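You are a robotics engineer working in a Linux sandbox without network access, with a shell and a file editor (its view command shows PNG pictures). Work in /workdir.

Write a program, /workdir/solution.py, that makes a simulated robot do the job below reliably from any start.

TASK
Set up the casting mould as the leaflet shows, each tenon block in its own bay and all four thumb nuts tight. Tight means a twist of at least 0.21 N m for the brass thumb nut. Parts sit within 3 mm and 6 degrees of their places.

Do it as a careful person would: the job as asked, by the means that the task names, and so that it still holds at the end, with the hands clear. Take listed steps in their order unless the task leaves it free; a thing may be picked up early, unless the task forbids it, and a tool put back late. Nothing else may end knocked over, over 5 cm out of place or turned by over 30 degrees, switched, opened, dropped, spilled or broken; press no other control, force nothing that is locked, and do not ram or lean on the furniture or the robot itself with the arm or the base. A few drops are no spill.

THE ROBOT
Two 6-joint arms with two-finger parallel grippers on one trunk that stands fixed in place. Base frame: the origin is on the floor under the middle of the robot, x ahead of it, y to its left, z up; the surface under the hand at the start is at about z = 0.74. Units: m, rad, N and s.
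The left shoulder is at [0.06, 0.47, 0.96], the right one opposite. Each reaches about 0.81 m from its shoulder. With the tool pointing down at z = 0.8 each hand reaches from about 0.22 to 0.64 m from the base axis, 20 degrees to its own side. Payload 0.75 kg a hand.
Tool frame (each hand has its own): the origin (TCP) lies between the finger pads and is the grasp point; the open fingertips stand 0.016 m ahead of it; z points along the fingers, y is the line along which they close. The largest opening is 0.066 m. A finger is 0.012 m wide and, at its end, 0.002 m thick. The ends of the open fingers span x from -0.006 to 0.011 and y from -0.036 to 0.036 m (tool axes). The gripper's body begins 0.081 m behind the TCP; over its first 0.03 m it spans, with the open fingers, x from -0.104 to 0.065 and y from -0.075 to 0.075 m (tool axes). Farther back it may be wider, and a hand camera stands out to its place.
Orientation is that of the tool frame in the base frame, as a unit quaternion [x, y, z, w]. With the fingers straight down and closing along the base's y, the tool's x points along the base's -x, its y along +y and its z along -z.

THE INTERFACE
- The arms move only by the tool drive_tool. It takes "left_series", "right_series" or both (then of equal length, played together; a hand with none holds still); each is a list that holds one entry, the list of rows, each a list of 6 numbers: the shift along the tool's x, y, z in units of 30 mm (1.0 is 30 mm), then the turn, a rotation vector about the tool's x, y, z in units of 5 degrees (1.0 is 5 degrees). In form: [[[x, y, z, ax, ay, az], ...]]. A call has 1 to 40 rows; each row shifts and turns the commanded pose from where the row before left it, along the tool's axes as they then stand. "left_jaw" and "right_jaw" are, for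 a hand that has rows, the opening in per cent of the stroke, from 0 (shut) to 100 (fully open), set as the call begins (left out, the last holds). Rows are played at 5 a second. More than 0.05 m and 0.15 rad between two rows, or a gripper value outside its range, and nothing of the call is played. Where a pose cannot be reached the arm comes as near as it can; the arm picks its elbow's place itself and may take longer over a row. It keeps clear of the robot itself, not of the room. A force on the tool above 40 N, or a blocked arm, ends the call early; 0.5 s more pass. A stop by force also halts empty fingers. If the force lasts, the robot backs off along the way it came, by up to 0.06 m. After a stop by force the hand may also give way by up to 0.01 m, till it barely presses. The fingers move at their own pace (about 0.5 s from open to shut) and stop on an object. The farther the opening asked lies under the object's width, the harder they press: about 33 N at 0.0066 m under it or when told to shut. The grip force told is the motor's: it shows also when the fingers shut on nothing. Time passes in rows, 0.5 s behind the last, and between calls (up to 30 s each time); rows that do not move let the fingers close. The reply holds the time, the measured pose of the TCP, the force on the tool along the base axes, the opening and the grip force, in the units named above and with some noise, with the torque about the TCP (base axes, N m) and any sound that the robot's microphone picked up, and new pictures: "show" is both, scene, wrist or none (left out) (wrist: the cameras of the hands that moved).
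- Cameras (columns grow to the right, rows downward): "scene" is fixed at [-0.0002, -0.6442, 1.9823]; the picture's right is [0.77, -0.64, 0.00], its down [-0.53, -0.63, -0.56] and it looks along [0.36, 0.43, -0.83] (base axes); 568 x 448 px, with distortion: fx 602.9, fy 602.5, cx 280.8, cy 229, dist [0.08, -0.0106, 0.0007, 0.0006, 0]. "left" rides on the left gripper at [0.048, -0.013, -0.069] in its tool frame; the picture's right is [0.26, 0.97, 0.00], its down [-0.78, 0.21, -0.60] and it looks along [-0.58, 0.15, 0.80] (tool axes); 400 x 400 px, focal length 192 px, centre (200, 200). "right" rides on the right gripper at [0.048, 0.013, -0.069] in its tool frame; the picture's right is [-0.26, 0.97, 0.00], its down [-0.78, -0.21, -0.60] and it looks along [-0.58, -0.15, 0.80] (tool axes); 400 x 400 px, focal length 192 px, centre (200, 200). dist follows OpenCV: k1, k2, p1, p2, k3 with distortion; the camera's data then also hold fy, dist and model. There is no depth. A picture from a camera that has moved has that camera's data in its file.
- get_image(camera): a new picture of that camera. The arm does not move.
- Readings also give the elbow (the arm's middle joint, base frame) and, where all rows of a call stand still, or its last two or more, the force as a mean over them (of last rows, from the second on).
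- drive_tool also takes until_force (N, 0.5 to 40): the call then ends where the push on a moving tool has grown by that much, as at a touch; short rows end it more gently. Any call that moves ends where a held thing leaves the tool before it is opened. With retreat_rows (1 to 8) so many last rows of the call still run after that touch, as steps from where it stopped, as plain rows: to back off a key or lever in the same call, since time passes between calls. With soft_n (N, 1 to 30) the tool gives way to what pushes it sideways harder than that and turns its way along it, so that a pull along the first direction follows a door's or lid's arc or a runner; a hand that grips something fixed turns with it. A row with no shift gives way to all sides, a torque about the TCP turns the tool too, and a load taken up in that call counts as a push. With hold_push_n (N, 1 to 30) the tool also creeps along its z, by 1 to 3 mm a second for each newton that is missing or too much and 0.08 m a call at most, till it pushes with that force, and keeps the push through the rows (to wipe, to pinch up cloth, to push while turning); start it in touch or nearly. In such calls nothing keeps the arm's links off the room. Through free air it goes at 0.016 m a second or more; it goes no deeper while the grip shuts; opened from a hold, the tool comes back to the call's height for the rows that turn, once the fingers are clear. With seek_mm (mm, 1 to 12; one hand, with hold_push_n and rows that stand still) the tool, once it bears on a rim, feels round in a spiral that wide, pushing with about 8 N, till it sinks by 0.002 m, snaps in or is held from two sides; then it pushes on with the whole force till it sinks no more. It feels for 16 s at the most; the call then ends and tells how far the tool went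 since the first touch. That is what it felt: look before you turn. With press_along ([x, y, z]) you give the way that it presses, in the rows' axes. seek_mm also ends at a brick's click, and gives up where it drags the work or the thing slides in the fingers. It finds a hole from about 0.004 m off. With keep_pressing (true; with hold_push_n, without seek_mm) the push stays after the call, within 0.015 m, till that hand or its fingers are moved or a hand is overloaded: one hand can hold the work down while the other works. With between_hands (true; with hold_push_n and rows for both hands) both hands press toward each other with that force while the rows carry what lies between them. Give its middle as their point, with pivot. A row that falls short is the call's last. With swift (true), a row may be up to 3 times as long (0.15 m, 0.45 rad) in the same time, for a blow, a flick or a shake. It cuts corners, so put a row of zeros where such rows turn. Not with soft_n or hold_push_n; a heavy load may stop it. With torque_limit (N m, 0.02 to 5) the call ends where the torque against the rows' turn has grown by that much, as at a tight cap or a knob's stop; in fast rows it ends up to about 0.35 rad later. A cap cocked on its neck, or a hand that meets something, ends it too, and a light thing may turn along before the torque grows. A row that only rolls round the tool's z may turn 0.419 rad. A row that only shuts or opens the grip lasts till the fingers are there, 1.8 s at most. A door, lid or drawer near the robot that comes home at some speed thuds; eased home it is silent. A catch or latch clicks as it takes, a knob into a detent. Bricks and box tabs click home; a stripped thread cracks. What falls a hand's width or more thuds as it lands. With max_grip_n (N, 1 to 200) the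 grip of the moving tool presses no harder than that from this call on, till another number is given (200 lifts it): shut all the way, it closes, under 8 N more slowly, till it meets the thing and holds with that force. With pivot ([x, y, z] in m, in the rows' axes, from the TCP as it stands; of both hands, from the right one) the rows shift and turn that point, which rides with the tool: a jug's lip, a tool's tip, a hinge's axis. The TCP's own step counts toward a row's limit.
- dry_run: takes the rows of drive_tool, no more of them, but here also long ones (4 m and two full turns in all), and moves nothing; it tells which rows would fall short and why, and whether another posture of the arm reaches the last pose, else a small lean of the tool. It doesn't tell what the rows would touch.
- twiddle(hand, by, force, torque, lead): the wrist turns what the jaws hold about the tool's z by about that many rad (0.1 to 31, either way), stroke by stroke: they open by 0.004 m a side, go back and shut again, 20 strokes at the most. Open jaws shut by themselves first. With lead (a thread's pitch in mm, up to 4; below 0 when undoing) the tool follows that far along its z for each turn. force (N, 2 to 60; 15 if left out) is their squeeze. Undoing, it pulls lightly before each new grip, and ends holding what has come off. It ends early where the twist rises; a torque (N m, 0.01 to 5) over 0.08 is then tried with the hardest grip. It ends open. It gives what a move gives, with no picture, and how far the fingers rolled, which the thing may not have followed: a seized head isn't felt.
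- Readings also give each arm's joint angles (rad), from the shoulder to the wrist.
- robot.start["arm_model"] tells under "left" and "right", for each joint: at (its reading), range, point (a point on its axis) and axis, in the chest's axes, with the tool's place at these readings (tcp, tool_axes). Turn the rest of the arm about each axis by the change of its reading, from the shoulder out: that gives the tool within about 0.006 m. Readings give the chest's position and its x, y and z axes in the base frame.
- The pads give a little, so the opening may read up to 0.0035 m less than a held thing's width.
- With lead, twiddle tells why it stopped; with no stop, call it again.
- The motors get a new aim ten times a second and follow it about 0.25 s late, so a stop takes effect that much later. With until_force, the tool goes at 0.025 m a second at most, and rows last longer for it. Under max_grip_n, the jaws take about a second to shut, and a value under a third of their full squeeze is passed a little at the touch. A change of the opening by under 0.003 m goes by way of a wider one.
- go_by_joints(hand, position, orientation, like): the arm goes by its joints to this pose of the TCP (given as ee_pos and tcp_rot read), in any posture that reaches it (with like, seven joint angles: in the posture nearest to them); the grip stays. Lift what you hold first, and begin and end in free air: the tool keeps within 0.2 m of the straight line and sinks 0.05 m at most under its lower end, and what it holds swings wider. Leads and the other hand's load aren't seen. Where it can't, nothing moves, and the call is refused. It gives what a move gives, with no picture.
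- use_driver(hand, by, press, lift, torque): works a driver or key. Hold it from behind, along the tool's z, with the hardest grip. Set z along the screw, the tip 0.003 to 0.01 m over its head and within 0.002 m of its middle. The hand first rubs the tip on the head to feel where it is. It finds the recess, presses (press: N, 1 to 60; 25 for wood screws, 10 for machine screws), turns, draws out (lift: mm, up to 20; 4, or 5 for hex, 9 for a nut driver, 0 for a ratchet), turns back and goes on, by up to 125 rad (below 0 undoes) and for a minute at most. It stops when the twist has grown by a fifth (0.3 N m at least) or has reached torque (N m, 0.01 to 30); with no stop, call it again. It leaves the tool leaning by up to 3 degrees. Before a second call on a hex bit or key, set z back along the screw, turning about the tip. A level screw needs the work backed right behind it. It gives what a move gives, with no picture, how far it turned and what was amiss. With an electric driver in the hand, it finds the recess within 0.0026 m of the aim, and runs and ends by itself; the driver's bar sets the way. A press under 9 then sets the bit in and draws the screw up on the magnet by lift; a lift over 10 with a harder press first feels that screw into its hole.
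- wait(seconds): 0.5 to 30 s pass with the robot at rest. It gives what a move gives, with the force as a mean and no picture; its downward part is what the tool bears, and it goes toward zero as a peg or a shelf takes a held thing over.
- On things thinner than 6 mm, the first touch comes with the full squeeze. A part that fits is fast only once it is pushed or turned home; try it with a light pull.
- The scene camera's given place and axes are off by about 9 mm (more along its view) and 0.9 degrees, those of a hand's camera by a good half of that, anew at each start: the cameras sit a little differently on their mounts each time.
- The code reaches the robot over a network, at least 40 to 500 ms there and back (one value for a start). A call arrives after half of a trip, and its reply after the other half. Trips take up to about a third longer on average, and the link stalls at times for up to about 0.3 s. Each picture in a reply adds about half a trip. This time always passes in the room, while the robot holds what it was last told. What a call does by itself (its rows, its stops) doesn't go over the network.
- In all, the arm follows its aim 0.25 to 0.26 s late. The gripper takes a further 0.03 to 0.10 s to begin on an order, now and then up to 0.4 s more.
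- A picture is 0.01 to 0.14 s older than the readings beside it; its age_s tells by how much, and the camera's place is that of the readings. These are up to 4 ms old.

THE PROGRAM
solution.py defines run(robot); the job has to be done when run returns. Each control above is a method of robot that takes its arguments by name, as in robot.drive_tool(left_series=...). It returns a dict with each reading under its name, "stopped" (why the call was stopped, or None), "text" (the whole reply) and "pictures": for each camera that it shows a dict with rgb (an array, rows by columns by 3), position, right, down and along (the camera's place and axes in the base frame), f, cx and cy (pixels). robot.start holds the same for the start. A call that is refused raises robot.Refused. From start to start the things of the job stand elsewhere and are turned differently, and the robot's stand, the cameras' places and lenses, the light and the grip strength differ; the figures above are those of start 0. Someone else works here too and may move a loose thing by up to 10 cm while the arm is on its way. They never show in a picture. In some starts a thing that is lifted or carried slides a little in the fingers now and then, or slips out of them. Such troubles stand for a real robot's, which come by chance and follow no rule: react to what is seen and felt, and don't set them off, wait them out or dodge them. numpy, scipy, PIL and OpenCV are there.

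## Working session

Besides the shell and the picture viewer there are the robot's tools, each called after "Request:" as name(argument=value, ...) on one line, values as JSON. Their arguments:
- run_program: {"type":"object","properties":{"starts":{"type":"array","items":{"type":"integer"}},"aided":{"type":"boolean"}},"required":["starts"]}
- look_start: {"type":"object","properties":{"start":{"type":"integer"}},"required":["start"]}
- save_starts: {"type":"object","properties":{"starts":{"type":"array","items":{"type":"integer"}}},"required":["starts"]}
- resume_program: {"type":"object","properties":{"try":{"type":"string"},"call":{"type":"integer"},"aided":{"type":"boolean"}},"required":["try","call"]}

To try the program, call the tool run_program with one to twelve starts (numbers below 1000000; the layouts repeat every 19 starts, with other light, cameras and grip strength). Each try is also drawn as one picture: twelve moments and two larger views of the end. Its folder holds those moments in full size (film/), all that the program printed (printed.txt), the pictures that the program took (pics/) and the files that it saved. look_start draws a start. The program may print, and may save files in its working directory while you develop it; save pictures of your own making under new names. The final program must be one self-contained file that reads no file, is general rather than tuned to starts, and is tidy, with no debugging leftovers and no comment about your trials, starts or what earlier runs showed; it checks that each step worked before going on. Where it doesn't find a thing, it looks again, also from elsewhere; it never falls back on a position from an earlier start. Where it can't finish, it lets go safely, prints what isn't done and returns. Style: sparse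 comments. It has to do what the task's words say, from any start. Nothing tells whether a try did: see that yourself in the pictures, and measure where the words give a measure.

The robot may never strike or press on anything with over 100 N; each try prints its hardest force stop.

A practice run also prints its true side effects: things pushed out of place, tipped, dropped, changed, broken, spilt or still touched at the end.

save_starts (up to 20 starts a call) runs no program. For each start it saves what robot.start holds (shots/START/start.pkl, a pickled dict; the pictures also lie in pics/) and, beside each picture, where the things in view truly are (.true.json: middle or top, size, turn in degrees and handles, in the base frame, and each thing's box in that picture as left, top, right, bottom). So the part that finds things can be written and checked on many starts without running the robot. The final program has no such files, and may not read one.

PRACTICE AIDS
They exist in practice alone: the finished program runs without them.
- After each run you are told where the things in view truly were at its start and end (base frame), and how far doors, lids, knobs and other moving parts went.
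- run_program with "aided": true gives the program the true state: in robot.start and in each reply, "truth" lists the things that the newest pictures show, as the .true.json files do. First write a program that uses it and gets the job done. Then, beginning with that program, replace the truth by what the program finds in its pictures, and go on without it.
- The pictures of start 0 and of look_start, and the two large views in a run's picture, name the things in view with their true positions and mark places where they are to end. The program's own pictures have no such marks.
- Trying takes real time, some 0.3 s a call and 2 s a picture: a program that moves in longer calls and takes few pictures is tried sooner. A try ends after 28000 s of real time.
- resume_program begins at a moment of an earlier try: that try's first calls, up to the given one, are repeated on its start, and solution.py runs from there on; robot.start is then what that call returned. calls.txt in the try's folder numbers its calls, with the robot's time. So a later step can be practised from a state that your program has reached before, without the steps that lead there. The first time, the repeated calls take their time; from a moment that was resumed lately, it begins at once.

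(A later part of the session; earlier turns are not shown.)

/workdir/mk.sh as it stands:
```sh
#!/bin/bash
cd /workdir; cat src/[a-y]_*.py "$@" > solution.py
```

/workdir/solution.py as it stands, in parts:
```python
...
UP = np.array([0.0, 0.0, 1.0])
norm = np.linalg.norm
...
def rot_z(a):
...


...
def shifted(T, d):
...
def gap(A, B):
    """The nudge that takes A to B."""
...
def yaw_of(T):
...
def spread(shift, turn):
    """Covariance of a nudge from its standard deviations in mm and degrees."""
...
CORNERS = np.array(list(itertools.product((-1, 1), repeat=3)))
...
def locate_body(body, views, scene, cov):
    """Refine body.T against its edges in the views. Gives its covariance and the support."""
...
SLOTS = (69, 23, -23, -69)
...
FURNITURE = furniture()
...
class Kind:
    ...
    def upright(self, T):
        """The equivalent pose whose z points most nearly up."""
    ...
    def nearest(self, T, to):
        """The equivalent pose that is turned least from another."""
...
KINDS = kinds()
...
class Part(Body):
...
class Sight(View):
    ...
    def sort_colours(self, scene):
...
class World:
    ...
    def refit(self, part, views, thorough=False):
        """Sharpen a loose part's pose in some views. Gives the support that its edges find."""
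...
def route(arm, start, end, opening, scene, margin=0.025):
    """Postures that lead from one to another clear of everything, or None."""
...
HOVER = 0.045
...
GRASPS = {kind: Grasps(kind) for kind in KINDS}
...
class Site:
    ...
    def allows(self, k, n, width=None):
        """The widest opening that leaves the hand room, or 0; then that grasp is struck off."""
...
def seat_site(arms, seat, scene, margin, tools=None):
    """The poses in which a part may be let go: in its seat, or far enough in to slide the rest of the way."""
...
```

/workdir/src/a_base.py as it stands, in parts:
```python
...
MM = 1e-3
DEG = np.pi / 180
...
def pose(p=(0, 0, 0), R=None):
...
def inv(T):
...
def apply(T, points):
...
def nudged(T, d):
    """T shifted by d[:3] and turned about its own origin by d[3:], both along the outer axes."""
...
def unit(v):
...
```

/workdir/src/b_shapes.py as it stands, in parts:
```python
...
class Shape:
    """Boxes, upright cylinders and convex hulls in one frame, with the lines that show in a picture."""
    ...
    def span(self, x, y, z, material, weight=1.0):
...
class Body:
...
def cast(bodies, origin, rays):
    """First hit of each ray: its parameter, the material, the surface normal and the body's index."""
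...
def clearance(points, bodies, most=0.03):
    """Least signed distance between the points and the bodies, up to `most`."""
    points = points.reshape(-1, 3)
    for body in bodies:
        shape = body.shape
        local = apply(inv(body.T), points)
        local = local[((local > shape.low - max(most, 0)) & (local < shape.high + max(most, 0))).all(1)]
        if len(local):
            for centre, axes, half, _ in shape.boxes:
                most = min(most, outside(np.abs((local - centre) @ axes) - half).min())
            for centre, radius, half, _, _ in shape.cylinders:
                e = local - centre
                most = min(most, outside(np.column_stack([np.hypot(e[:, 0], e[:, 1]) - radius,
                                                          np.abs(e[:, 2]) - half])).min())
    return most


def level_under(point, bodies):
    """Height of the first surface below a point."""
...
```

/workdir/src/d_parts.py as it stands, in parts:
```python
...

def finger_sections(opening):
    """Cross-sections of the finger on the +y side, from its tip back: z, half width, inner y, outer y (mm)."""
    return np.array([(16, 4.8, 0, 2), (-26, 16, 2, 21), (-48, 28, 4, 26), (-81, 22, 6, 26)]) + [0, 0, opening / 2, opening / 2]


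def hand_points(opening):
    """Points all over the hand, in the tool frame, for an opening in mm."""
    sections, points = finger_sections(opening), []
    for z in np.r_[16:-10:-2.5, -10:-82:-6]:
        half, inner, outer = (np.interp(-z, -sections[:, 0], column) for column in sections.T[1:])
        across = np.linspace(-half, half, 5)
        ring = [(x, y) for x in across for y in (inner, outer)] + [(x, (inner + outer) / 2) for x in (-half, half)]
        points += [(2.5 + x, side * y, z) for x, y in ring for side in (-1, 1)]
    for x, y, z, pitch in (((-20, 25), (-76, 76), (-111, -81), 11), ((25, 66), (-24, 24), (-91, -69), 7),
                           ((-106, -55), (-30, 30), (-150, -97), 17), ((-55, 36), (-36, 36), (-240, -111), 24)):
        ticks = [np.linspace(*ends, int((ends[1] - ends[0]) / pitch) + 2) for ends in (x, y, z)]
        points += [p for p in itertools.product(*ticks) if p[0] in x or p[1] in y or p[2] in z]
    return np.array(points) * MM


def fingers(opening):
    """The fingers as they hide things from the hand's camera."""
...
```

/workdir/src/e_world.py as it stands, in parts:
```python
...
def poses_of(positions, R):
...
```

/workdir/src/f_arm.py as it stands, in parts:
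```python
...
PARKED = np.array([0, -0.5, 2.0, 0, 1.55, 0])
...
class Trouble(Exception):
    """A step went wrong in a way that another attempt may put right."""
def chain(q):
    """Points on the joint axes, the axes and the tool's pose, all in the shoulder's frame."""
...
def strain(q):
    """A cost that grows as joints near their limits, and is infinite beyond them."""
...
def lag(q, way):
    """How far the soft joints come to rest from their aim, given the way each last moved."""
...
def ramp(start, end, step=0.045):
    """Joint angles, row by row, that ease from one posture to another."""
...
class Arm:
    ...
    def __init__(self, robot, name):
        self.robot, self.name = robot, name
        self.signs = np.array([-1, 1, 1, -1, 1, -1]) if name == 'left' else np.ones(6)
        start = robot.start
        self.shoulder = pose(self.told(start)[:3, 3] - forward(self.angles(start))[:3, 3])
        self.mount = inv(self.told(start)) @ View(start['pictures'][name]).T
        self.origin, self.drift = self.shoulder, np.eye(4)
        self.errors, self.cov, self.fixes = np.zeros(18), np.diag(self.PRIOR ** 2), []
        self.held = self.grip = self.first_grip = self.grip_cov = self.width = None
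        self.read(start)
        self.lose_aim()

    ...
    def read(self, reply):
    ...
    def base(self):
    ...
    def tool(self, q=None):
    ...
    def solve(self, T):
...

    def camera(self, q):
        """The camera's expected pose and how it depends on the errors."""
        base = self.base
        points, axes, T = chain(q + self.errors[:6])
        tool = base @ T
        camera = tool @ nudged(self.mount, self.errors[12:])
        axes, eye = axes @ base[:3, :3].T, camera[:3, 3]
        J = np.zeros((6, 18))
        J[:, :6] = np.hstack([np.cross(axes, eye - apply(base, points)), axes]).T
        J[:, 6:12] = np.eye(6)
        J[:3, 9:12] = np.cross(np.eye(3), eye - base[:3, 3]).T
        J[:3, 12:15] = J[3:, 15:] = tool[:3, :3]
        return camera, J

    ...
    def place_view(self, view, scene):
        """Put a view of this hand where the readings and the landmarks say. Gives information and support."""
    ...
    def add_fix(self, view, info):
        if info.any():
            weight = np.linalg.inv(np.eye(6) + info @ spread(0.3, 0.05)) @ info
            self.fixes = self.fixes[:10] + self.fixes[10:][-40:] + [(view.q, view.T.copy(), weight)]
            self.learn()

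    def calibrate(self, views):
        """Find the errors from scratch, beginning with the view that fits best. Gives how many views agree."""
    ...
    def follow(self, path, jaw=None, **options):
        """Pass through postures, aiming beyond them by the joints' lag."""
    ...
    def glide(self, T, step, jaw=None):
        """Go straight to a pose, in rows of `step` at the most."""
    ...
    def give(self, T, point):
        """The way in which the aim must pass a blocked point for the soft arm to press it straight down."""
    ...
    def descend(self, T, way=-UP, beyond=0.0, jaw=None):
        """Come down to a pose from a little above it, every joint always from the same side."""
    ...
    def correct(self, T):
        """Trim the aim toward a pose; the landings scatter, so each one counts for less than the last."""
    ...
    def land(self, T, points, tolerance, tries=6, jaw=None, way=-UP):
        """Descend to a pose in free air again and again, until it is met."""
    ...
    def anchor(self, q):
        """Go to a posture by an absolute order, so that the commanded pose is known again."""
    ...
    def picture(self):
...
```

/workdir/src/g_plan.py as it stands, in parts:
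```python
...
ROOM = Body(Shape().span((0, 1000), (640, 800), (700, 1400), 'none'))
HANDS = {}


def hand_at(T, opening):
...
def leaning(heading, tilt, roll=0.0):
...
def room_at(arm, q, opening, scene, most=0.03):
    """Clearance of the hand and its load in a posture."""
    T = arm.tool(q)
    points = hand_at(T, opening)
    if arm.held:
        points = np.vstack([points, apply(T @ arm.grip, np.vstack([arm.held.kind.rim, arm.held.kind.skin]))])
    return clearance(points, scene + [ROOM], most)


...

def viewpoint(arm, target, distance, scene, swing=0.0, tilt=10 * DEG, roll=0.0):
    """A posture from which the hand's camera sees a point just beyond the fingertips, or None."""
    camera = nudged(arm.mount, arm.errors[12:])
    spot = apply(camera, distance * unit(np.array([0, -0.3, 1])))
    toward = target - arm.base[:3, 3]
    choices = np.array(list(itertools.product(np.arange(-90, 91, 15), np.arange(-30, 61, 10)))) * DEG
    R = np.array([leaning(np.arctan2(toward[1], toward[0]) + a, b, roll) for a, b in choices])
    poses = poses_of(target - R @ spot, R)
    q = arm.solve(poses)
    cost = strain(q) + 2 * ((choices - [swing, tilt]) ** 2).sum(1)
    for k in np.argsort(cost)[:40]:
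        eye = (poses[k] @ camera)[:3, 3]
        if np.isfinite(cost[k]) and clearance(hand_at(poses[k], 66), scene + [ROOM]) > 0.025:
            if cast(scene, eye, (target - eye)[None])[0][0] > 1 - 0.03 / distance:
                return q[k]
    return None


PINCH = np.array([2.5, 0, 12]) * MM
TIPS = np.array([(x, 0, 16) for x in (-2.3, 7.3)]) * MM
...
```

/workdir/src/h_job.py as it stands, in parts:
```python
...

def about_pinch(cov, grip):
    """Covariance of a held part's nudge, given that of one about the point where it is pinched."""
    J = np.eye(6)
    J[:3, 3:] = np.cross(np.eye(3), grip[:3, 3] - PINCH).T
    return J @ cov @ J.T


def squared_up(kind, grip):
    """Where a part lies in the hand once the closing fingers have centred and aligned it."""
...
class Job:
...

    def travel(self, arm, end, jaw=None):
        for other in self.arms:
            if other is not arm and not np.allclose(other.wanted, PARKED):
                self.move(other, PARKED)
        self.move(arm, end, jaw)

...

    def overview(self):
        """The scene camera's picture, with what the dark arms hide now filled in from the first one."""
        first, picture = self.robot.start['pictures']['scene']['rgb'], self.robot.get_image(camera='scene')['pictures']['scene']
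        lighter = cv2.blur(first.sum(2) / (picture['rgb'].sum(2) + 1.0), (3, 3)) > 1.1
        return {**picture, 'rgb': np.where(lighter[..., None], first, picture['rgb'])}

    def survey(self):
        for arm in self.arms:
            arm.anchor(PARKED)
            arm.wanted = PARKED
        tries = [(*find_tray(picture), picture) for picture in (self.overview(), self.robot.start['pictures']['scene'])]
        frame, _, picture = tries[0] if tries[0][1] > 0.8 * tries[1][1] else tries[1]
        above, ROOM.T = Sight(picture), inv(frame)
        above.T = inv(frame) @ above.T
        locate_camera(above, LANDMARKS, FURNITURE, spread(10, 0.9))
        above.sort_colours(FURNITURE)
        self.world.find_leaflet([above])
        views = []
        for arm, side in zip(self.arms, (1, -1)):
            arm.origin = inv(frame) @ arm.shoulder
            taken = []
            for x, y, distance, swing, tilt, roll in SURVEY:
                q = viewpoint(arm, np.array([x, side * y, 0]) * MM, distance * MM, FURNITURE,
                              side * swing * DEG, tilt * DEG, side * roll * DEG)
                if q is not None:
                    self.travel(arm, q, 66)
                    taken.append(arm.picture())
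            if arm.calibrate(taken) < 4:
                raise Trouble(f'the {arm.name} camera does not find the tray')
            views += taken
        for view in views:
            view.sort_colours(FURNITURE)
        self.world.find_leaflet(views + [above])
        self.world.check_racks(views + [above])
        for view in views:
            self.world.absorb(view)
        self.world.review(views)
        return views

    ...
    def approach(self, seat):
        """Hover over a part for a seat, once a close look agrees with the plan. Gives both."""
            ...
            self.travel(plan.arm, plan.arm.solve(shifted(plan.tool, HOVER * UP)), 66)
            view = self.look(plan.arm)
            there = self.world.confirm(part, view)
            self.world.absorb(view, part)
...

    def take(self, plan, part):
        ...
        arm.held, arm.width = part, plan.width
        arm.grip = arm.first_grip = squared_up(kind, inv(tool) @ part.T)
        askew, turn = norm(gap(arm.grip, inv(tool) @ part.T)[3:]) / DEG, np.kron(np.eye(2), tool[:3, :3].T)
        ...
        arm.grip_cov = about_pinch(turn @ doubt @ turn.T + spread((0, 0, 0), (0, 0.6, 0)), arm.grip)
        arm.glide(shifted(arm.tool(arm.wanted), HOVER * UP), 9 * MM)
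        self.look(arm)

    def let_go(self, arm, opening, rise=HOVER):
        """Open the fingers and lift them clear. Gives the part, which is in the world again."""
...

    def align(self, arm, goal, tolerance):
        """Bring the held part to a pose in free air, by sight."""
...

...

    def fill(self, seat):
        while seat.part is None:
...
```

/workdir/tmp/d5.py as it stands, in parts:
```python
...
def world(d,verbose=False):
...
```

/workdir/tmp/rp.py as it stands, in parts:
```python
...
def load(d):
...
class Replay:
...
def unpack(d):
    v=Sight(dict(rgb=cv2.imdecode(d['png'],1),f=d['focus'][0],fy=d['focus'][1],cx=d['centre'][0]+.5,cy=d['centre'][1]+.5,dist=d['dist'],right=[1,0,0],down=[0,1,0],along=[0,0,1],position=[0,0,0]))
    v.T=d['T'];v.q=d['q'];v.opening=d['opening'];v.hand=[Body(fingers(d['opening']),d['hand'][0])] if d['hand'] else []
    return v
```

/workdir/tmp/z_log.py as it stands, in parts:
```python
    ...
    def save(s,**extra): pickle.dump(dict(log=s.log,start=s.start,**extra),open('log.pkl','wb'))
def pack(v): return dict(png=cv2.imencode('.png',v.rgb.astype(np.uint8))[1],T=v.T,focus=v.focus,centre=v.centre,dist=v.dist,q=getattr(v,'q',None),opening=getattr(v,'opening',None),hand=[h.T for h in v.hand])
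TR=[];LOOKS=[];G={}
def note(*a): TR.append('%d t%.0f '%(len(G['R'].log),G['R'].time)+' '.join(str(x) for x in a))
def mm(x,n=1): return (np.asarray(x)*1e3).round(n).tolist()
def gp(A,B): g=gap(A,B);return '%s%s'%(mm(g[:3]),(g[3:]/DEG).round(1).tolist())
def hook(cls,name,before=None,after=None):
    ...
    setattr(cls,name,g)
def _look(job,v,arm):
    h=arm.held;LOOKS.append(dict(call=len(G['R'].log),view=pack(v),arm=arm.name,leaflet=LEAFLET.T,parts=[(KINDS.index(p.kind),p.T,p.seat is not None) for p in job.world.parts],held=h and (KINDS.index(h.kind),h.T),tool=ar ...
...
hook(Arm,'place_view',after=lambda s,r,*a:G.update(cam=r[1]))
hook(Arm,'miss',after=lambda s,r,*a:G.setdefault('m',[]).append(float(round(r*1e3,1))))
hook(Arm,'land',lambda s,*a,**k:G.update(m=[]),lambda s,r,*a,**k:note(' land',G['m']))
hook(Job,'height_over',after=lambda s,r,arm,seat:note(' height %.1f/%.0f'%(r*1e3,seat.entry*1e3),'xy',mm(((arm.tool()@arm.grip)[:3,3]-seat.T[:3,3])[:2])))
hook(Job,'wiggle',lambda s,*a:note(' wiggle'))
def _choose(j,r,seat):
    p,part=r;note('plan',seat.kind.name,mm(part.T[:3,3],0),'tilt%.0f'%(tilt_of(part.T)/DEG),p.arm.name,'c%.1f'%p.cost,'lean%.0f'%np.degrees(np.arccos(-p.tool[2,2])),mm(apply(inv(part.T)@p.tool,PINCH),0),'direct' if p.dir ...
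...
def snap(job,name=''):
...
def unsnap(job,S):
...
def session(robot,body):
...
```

View /workdir/tmp/o.png

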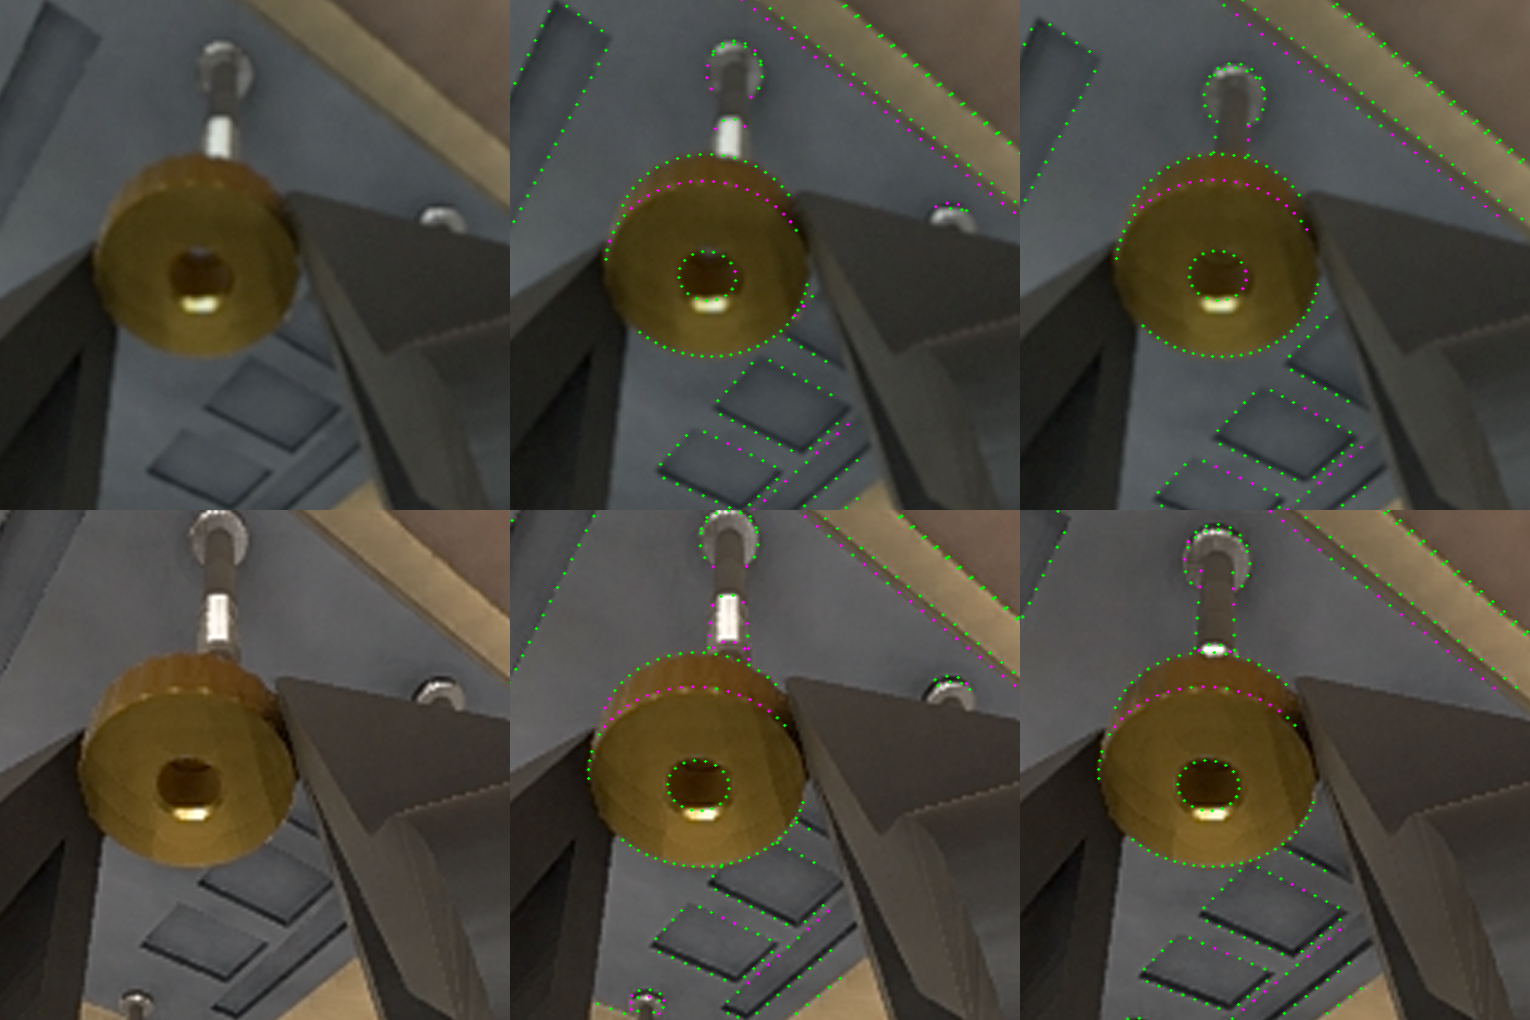

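```bash
cd /workdir && python3 - <<'E'
p='src/b_shapes.py';s=open(p).read()
s=s.replace("""                                                          np.abs(e[:, 2]) - half])).min())
    return most
""","""                                                          np.abs(e[:, 2]) - half])).min())
            for planes, _ in shape.hulls:
                most = min(most, (local @ planes[:, :3].T + planes[:, 3]).max(1).min())
    return most
""")
open(p,'w').write(s)

p='src/d_parts.py';s=open(p).read()
s=s.replace("""def finger_sections(opening):""","""# The hand behind its fingers: rail, camera, camera housing and wrist, each with its spans in x, y, z and a pitch (mm).
HAND_BOXES = (((-20, 25), (-76, 76), (-111, -81), 11), ((25, 66), (-24, 24), (-91, -69), 7),
              ((-106, -55), (-30, 30), (-150, -97), 17), ((-55, 36), (-36, 36), (-240, -111), 24))
LINK = Shape().span((-50, 50), (-50, 50), (-40, 340), 'black', 0)


def finger_sections(opening):""")
s=s.replace("""    for x, y, z, pitch in (((-20, 25), (-76, 76), (-111, -81), 11), ((25, 66), (-24, 24), (-91, -69), 7),
                           ((-106, -55), (-30, 30), (-150, -97), 17), ((-55, 36), (-36, 36), (-240, -111), 24)):
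""","""    for x, y, z, pitch in HAND_BOXES:
""")
open(p,'w').write(s)

p='src/f_arm.py';s=open(p).read()
s=s.replace("""    def camera(self, q):""","""    def links(self, q):
        \"\"\"Poses of the upper arm and the forearm, each with its z along it.\"\"\"
        points, axes, _ = chain(q + self.errors[:6])
        ways = unit(points[2:4] - points[1:3])
        return [self.base @ pose(start, np.column_stack([np.cross(axes[1], way), axes[1], way]))
                for start, way in zip(points[1:3], ways)]

    def bodies(self, q=None):
        \"\"\"The arm and its load, as they stand in the other arm's way and sight.\"\"\"
        q, hand = self.q if q is None else q, fingers(self.opening)
        for *spans, _ in HAND_BOXES:
            hand.span(*(np.array(spans) + [-6, 6]), 'black', 0)
        return [Body(hand, self.tool(q))] + [Body(LINK, T) for T in self.links(q)]

    def camera(self, q):""")
open(p,'w').write(s)

p='src/g_plan.py';s=open(p).read()
s=s.replace("HANDS = {}\n","HANDS = {}\nFOREARM_POINTS = np.array(list(itertools.product((-35, 35), (-35, 35), range(0, 301, 50)))) * MM\n")
s=s.replace("""    points = hand_at(T, opening)
    if arm.held:""","""    points = np.vstack([hand_at(T, opening), apply(arm.links(q)[1], FOREARM_POINTS)])
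    if arm.held:""")
a=s.index("def viewpoint(");b=s.index("PINCH = np")
s=s[:a]+'''def in_sight(arm, q, sights, scene):
    """The share of some points that the hand's camera would see from a posture."""
    camera = arm.camera(q)[0]
    local = apply(inv(camera), sights)
    framed = (np.abs(local[:, 0]) < 0.8 * local[:, 2]) & (np.abs(local[:, 1] + 0.4 * local[:, 2]) < 0.48 * local[:, 2])
    return np.mean(framed & (cast(scene, camera[:3, 3], sights - camera[:3, 3])[0] > 1 - 0.012 / local[:, 2]))


def viewpoint(arm, sights, distances, scene, swing=0.0, tilt=10 * DEG, rolls=(0.0,)):
    """A posture from which the hand's camera sees some points above the fingertips, or None."""
    target, camera = np.mean(sights, 0), nudged(arm.mount, arm.errors[12:])
    toward = target - arm.base[:3, 3]
    swings, tilts, rolls, distances = np.array(list(itertools.product(
        np.arange(-90, 91, 15) * DEG, np.arange(-30, 61, 10) * DEG, rolls, distances))).T
    R = np.array([leaning(np.arctan2(toward[1], toward[0]) + a, b, c) for a, b, c in zip(swings, tilts, rolls)])
    spots = apply(camera, distances[:, None] * unit(np.array([0, -0.3, 1])))
    poses = poses_of(target - np.einsum('nij,nj->ni', R, spots), R)
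    q = arm.solve(poses)
    cost = strain(q) + 2 * (swings - swing) ** 2 + 2 * (tilts - tilt) ** 2 + 0.3 * rolls ** 2 + 12 * (distances - distances.min())
    best = (np.inf, None)
    for k in np.argsort(cost)[:250]:
        if cost[k] >= best[0]:
            break
        if room_at(arm, q[k], 66, scene) > 0.028:
            seen = in_sight(arm, q[k], sights, scene)
            if seen and cost[k] + 5 * (1 - seen) < best[0]:
                best = (cost[k] + 5 * (1 - seen), q[k])
    return best[1]


'''+s[b:]
open(p,'w').write(s)
E
grep -n "viewpoint\|hook(" tmp/*.py | grep -v z_log | head
```

```text
tmp/c6.py:8:        t0=time.time();q=viewpoint(a,np.array([x,side*y,0])*MM,d*MM,FURNITURE,side*s*DEG,t*DEG,side*r*DEG)
```

```bash
cd /workdir && python3 - <<'E'
p='src/f_arm.py';s=open(p).read()
s=s.replace("""            self.fixes = self.fixes[:10] + self.fixes[10:][-40:] + [(view.q, view.T.copy(), weight)]
""","""            others = [fix for fix in self.fixes[10:] if norm(fix[0] - view.q) > 0.1]
            self.fixes = self.fixes[:10] + others[-40:] + [(view.q, view.T.copy(), weight)]
""")
s=s.replace('''"""The arm and its load, as they stand in the other arm's way and sight."""''','''"""The arm as it stands in the other arm's way and sight."""''')
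open(p,'w').write(s)

p='src/h_job.py';s=open(p).read()
a=s.index("    def travel(self");b=s.index("    def overview(self")
s=s[:a]+'''    def other(self, arm):
        return self.arms[arm is self.arms[0]]

    def loads(self, *arms):
        return [Body(arm.held.shape, arm.tool() @ arm.grip) for arm in arms if arm.held]

    def travel(self, arm, end, jaw=None):
        """Go to a posture. The other arm makes way if it is near the route, or near what lies below its end."""
        other, low = self.other(arm), arm.solve(shifted(arm.tool(end), -0.07 * UP))
        if min(room_at(arm, q, 66, other.bodies()) for q in (end, low)) > 0.025 and self.move(arm, end, jaw):
            return
        parked = self.move(other, PARKED) or self.move(arm, PARKED) and self.move(other, PARKED)
        if not (parked and self.move(arm, end, jaw)):
            raise Trouble(f'no clear way for the {arm.name} arm')

    def move(self, arm, end, jaw=None):
        """Go to a posture if there is a clear way. Gives whether there was."""
        if arm.adrift:
            arm.anchor(arm.q - lag(arm.q, -1))
        if np.allclose(arm.wanted, end):
            return True
        other = self.other(arm)
        stations = route(arm, arm.q, end, max(arm.opening, jaw or 0), self.world.scene() + other.bodies() + self.loads(other))
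        if stations is None:
            return False
        stations = [arm.wanted] + stations
        arm.drift, arm.trim, arm.landings = np.eye(4), np.zeros(6), 0
        arm.follow([q for a, b in zip(stations, stations[1:]) for q in ramp(a, b)] + [end], jaw)
        return True

    def look(self, *arms):
        """Take pictures with the hands' cameras, and learn from them where the hands and the first one's load are."""
        views, scene = [], self.world.scene()
        for arm in arms:
            view, other = arm.picture(), self.other(arm)
            arm.add_fix(view, arm.place_view(view, scene + other.bodies() + self.loads(other))[0])
            arm.drift = view.T @ inv(arm.camera(view.q)[0])
            view.hand = view.hand[:1] + other.bodies()
            views.append(view)
        if arms[0].held:
            self.check_hold(arms[0], views)
        for view in views:
            view.hand += self.loads(*self.arms)
            view.sort_colours(scene)
        return views

    def check_hold(self, arm, views):
        """Find how the held part lies in the fingers. One view alone tells little of its depth."""
        part, tool, found = arm.held, arm.tool(), []
        turn = np.kron(np.eye(2), tool[:3, :3])
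        if arm.opening < arm.width - 5:
            raise Trouble(f'the {part.kind.name} has slipped out of the fingers')
        depth = 0.2 if len(views) == 1 else 1
        firm = about_pinch(spread(np.array([1, 0.5, 1]) * depth, (0.5, 1.5 * depth, 0.5)), arm.grip)
        turned = firm + about_pinch(spread(0, (0, 7, 0)), arm.grip)
        for cov in (firm, turned, turned + about_pinch(spread((4, 0, 4), 0), arm.grip)):
            part.T = tool @ arm.grip
            fit = locate_body(part, views, self.world.scene() + [part], turn @ cov @ turn.T)[1]
            found.append((fit - 0.015 / depth * len(found), fit, part.kind.nearest(part.T, tool @ arm.grip)))
        _, part.fit, part.T = max(found, key=lambda entry: entry[0])
        arm.grip = inv(tool) @ part.T

    def watch(self, arm, sights, postures):
        """Post the other arm where it sees some points while this one works in some postures. Gives who can look."""
        other = self.other(arm)
        scene = self.world.scene() + [body for q in postures for body in arm.bodies(q)]
        near = norm(other.camera(other.q)[0][:3, 3] - np.mean(sights, 0)) < 0.36
        if near and room_at(other, other.q, 66, scene) > 0.02 and in_sight(other, other.q, sights, scene) == 1:
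            return arm, other
        swing = (12 if other.name == 'left' else -12) * DEG
        q = viewpoint(other, sights, (0.24, 0.28, 0.33, 0.39), scene, swing, 10 * DEG, np.array([0, -50, 50]) * DEG)
        if q is not None and (self.move(other, q, 66) or self.move(other, PARKED) and self.move(other, q, 66)):
            return arm, other
        self.move(other, PARKED)
        return (arm,)

'''+s[b:]
s=s.replace("""                q = viewpoint(arm, np.array([x, side * y, 0]) * MM, distance * MM, FURNITURE,
                              side * swing * DEG, tilt * DEG, side * roll * DEG)
""","""                q = viewpoint(arm, np.array([(x, side * y, 0)]) * MM, [distance * MM], FURNITURE,
                              side * swing * DEG, tilt * DEG, [side * roll * DEG])
""")
s=s.replace("""            if arm.calibrate(taken) < 4:
                raise Trouble(f'the {arm.name} camera does not find the tray')
""","""            if arm.calibrate(taken) < 4:
                raise Trouble(f'the {arm.name} camera does not find the tray')
            self.move(arm, PARKED)
""")
s=s.replace("""        for arm, side in zip(self.arms, (1, -1)):
            arm.origin = inv(frame) @ arm.shoulder
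""","""        for arm in self.arms:
            arm.origin = inv(frame) @ arm.shoulder
        for arm, side in zip(self.arms, (1, -1)):
""")
s=s.replace("            view = self.look(plan.arm)\n","            view, = self.look(plan.arm)\n")
a=s.index("        arm.grip = arm.first_grip = ");b=s.index("        arm.glide(shifted(arm.tool(arm.wanted), HOVER * UP), 9 * MM)")
s=s[:a]+"        arm.grip = squared_up(kind, inv(tool) @ part.T)\n"+s[b:]
a=s.index("    def align(self");b=s.index("    def fill(self")
s=s[:a]+'''    def sunk(self, arm, seat):
        """How far the corners of the held part's underside are past the mouth of its seat."""
        kind = seat.kind
        corners = apply(kind.upright(arm.tool() @ arm.grip), kind.half * CORNERS[::2] * [*[0.4 if kind.is_round else 1] * 2, 1])
        return seat.T[2, 3] - kind.half[2] + seat.entry - corners[:, 2]

    def follow_slots(self, seat, views):
        """The end walls have play in their grooves: aim a bay wall at its slots as they stand."""
        ends = []
        for end in self.steps[1]:
            end.part.T = end.T.copy()
            locate_body(end.part, views, self.world.scene(), spread((0.5, 0.6, 0.1), (1.0, 0.1, 0.3)))
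            slot = min(SLOTS, key=lambda x: abs(apply(end.T, [x * MM, 0, 0])[0] - seat.T[0, 3]))
            ends.append(apply(end.part.T, np.array([slot, 1.6, 23]) * MM))
        along = ends[1] - ends[0]
        seat.T = pose((*np.mean(ends, 0)[:2], seat.T[2, 3]), rot_z(np.arctan2(along[1], along[0])))

    def release_pose(self, arm, seat):
        """Where the held part is to be let go, the pose in which it meets its seat's mouth, and the jaw's opening."""
        site = seat_site([arm], seat, self.world.scene(), 0.4 * MM, inv(arm.grip)[None])
        now = arm.tool() @ arm.grip
        if norm(now[:2, 3] - seat.T[:2, 3]) < 0.02:
            site.cost[0, :, 0] += [3 * norm(gap(now, T)[3:]) for T in site.poses]
        k = site.best(0, 0, arm.width)
        if k is None:
            raise Trouble(f'the {seat.kind.name} cannot be put in as it is held')
        goal = site.poses[k]
        rise = seat.T[2, 3] + seat.entry - goal[2, 3]
        return goal, shifted(goal, rise * seat.kind.upright(goal)[:3, 2]), site.allows(k, 0)

    def peck(self, arm, seat, mouth):
        """Set the held part down lightly on its seat's mouth a few times, until it sinks in. Gives whether it did."""
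        T, ends = mouth @ inv(arm.grip), apply(arm.grip, seat.kind.half * [(-1, 0, 0), (1, 0, 0)])
        way = arm.give(T, mouth[:3, 3] - seat.kind.half[2] * UP)
        while arm.landings < 2:
            arm.land(shifted(T, -(9 - 3 * arm.landings) * MM * way), ends, 0, 1, way=way)
        for _ in range(4):
            arm.descend(T, way, PECK)
            if self.sunk(arm, seat).mean() > 0.45 * PECK:
                return True
            here = arm.tool() @ arm.grip
            arm.correct(nudged(here, gap(here, mouth) * [1, 1, 0, 0, 0, 1]) @ inv(arm.grip))
        return False

    def slide_in(self, arm, seat, goal, mouth, eyes):
        """Take a part that has entered on down in growing steps, while every corner follows. Gives whether they did."""
        way, depth, sent = unit(gap(mouth, goal)[:3]), norm(gap(mouth, goal)[:3]), PECK
        while self.sunk(arm, seat).min() > 0.5 * min(sent, depth):
            if sent >= depth:
                return True
            sent = min(3 * sent, depth)
            arm.glide(shifted(mouth, sent * way) @ inv(arm.grip), 4 * MM)
            self.look(*eyes)
        return False

    def insert(self, arm, seat):
        kind, eyes = seat.kind, None
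        for _ in range(14):
            goal, mouth, opening = self.release_pose(arm, seat)
            off = gap(arm.tool() @ arm.grip, mouth)
            if eyes is None or norm(off[:2]) > 0.012 or norm(off[3:]) > 0.3:
                poses = [shifted(mouth, 0.022 * UP) @ inv(arm.grip), goal @ inv(arm.grip)]
                self.travel(arm, arm.solve(poses[0]))
                sights = apply(kind.upright(mouth), kind.half * [(-0.9, 0, 0.3), (0.9, 0, 0.3), (0, 0, -1)])
                eyes = self.watch(arm, sights, arm.solve(np.array(poses + [shifted(poses[0], 0.03 * UP)])))
            else:
                self.peck(arm, seat, mouth)
            views = self.look(*eyes)
            if self.slide_in(arm, seat, goal, mouth, eyes):
                part = self.let_go(arm, opening, HOVER + (mouth[2, 3] - goal[2, 3]) / 2)
                return self.check_seat(seat, part, self.look(*eyes))
            if self.sunk(arm, seat).max() > 1.5 * MM:
                arm.glide(shifted(arm.tool(), (self.sunk(arm, seat).max() + 6 * MM) * UP), 4 * MM)
                views = self.look(*eyes)
            if kind is BAY_WALL:
                self.follow_slots(seat, views)
        raise Trouble(f'the {kind.name} does not go in')

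    def check_seat(self, seat, part, views):
        """Count a part as seated if the views show it in its place; else it is loose, wherever they show it."""
        kind, dropped = seat.kind, part.T
        part.T = seat.T.copy()
        fit = locate_body(part, views, self.world.scene(), spread(1.5, np.clip(0.1 / kind.half.max(), 1, 4)))[1]
        off = norm((apply(kind.nearest(part.T, seat.T), kind.rim) - apply(seat.T, kind.rim)), axis=1).max()
        if fit > 0.25 and off < 2.8 * MM:
            part.T, part.seat, seat.part = seat.T.copy(), seat, part
        else:
            part.T, part.seat, seat.part = dropped, None, None
            self.world.refit(part, views, thorough=True)
        return fit, off

'''+s[b:]
s=s.replace("\n\n\ndef about_pinch","\nPECK = 4.5 * MM\n\n\ndef about_pinch")
open(p,'w').write(s)
p='src/f_arm.py';s=open(p).read()
s=s.replace("self.held = self.grip = self.first_grip = self.grip_cov = self.width = None","self.held = self.grip = self.width = None")
open(p,'w').write(s)

p='tmp/z_log.py';s=open(p).read()
s=s.replace("hand=[h.T for h in v.hand])","hand=[h.T for h in v.hand],other=getattr(v,'other',None))")
a=s.index("def _look(");b=s.index("hook(Arm,'miss'")
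s=s[:a]+'''def _look(job,V,*arms):
    arm=arms[0];h=arm.held;n=len(LOOKS)
    for v,a in zip(V,arms):
        v.other=job.other(a).opening;H=[b.held for b in job.arms if b.held]
        LOOKS.append(dict(call=len(G['R'].log),view=pack(v),arm=a.name,leaflet=LEAFLET.T,parts=[(KINDS.index(p.kind),p.T,p.seat is not None) for p in job.world.parts],held=(KINDS.index(H[0].kind),H[0].T) if H else None,tool=a.tool(),grip=a.grip))
    dr=[norm(a.tool()[:3,3]-(inv(a.drift)@a.tool())[:3,3]) for a in arms]
    note(' look#%d'%n,'cam',np.round(G['cam'][-len(arms):],2).tolist(),'drift',mm(dr),*(('held%.2f'%h.fit,gp(G.get('grip',arm.grip),arm.grip),'at',mm(h.T[:3,3]),'w%.1f'%arm.opening) if h else ()))
hook(Job,'look',lambda j,a,*b:G.update(grip=a.grip),_look)
hook(Arm,'place_view',after=lambda s,r,*a:G.setdefault('cam',[]).append(r[1]))
'''+s[b:]
a=s.index("hook(Job,'height_over'");b=s.index("def _choose")
s=s[:a]+'''def _desc(s,r,T,way=None,beyond=0,jaw=None):
    if beyond and s.held: note('  peck',gp(T@s.grip,s.tool()@s.grip))
hook(Arm,'descend',after=_desc)
hook(Job,'slide_in',lambda s,arm,seat,*a:note('  sunk',mm(s.sunk(arm,seat))),lambda s,r,arm,seat,*a:r and note('  in',mm(s.sunk(arm,seat))))
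hook(Job,'follow_slots',after=lambda s,r,seat,v:note('  slots',mm(seat.T[:2,3]),'%.2f'%(yaw_of(seat.T)/DEG-90),[gp(e.T,e.part.T) for e in s.steps[1]]))
hook(Job,'check_seat',after=lambda s,r,seat,*a:note(' SEATED' if seat.part else ' NOT SEATED','fit%.2f off%.1f'%(r[0],r[1]*1e3)))
hook(Job,'watch',after=lambda s,r,arm,sights,p:note(' watch',len(r),mm(r[-1].camera(r[-1].q)[0][:3,3],0)))
hook(Job,'fill',lambda s,seat:snap(s,str(seat)))
'''+s[b:]
open(p,'w').write(s)
p='tmp/rp.py';s=open(p).read()
s=s.replace("if d['hand'] else []\n","if d['hand'] else []\n    if d.get('other') is not None:\n        h=fingers(d['other'])\n        for *sp,_ in HAND_BOXES: h.span(*(np.array(sp)+[-6,6]),'black',0)\n        v.hand+=[Body(h,d['hand'][1]),Body(LINK,d['hand'][2]),Body(LINK,d['hand'][3])]\n")
open(p,'w').write(s)
E
cat > tmp/t2.py <<'E'
def body(job):
    if not RESUME: job.survey()
    for step in job.steps[:5]:
        for seat in step: job.fill(seat)
    snap(job,'nuts')
def run(robot): session(robot,body)
E
./mk.sh tmp/z_log.py tmp/t2.py; python3 -c "exec(open('solution.py').read())"; export OPENBLAS_NUM_THREADS=1; cat > tmp/q5.py <<'E'
import sys;sys.path.insert(0,'/workdir/tmp')
from rp import *
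D=load('015_start3');S=pickle.loads(list(pickle.load(open('/workdir/runs/015_start3/snaps.pkl','rb')).values())[0])
exec(open('/workdir/tmp/z_log.py').read())
R=Replay(D);job=Job(R);unsnap(job,S)
for a in job.arms: a.held=None;a.q=PARKED
for st in job.steps:
  for seat in st:
    t=time.time()
    site=seat_site(job.arms,seat,job.world.scene(),1e-3)
    c=site.cost+GRASPS[seat.kind].costs
    while True:
        a,k,n=np.unravel_index((site.cost+GRASPS[seat.kind].costs).argmin(),c.shape)
        if site.allows(k,n):break
    arm=job.arms[a];other=job.other(arm);goal=site.poses[k];grip=inv(site.tools[n]);kind=seat.kind;arm.opening=site.widths[n]
    mouth=shifted(goal,(seat.T[2,3]+seat.entry-goal[2,3])*UP)
    poses=[shifted(mouth,.022*UP)@inv(grip),goal@inv(grip)]
    sights = apply(kind.upright(mouth), kind.half * [(-0.9, 0, 0.3), (0.9, 0, 0.3), (0, 0, -1)])
    P=arm.solve(np.array(poses+[shifted(poses[0],.03*UP)]))
    scene=job.world.scene()+[b for q in P for b in arm.bodies(q)];t=time.time()
    q=viewpoint(other, sights, (0.24, 0.28, 0.33, 0.39), scene, (12 if other.name == 'left' else -12) * DEG, 10 * DEG, np.array([0, -50, 50]) * DEG)
    print(seat,arm.name,None if q is None else (mm(other.camera(q)[0][:3,3],0),round(norm(other.camera(q)[0][:3,3]-sights.mean(0)),2),in_sight(other,q,sights,scene),route(other,PARKED,q,66,job.world.scene()+arm.bodies(P[0])) is not None),'%.1fs'%(time.time()-t))
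    job.world.parts.append(Part(kind,seat.T))
E
python3 tmp/q5.py
```

```text
blue tenon block at (46, 47) mm on the plate left ([-254.0, -24.0, 152.0], np.float64(0.33), np.float64(1.0), True) 0.5s
green tenon block at (0, 47) mm on the plate left ([-232.0, -19.0, 178.0], np.float64(0.28), np.float64(1.0), True) 0.3s
red tenon block at (-46, 47) mm on the plate left ([-222.0, -86.0, 130.0], np.float64(0.24), np.float64(1.0), True) 0.4s
end wall at (0, -83) mm on the plate right ([-210.0, 38.0, 182.0], np.float64(0.28), np.float64(1.0), True) 0.3s
end wall at (0, 83) mm on the plate left ([-189.0, -69.0, 265.0], np.float64(0.33), np.float64(1.0), True) 0.3s
bay wall at (69, 0) mm on the plate right ([-4.0, 130.0, 270.0], np.float64(0.24), np.float64(1.0), True) 0.1s
bay wall at (23, 0) mm on the plate left ([27.0, -201.0, 213.0], np.float64(0.24), np.float64(1.0), True) 0.6s
bay wall at (-23, 0) mm on the plate left ([-240.0, -59.0, 166.0], np.float64(0.24), np.float64(1.0), True) 0.4s
bay wall at (-69, 0) mm on the plate left ([-282.0, -72.0, 166.0], np.float64(0.24), np.float64(0.6666666666666666), True) 1.0s
clamp bar at (0, 42) mm on the plate left ([-236.0, 37.0, 149.0], np.float64(0.24), np.float64(1.0), True) 1.2s
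clamp bar at (0, -42) mm on the plate right ([-160.0, 144.0, 326.0], np.float64(0.33), np.float64(0.6666666666666666), True) 0.9s
washer at (96, 42) mm on the plate left ([46.0, -158.0, 293.0], np.float64(0.28), np.float64(1.0), True) 0.3s
washer at (96, -42) mm on the plate right ([46.0, 129.0, 265.0], np.float64(0.24), np.float64(1.0), True) 0.2s
washer at (-96, 42) mm on the plate left ([-319.0, 70.0, 188.0], np.float64(0.24), np.float64(0.6666666666666666), True) 1.7s
washer at (-96, -42) mm on the plate right ([-163.0, 155.0, 292.0], np.float64(0.28), np.float64(0.3333333333333333), True) 1.0s
thumb nut at (96, 42) mm on the plate left ([93.0, -159.0, 237.0], np.float64(0.24), np.float64(1.0), True) 0.4s
thumb nut at (96, -42) mm on the plate right ([84.0, 160.0, 236.0], np.float64(0.24), np.float64(1.0), True) 0.5s
thumb nut at (-96, 42) mm on the plate left ([-319.0, 11.0, 191.0], np.float64(0.24), np.float64(0.6666666666666666), True) 1.5s
thumb nut at (-96, -42) mm on the plate right ([-110.0, 165.0, 295.0], np.float64(0.28), np.float64(0.6666666666666666), True) 1.1s
```

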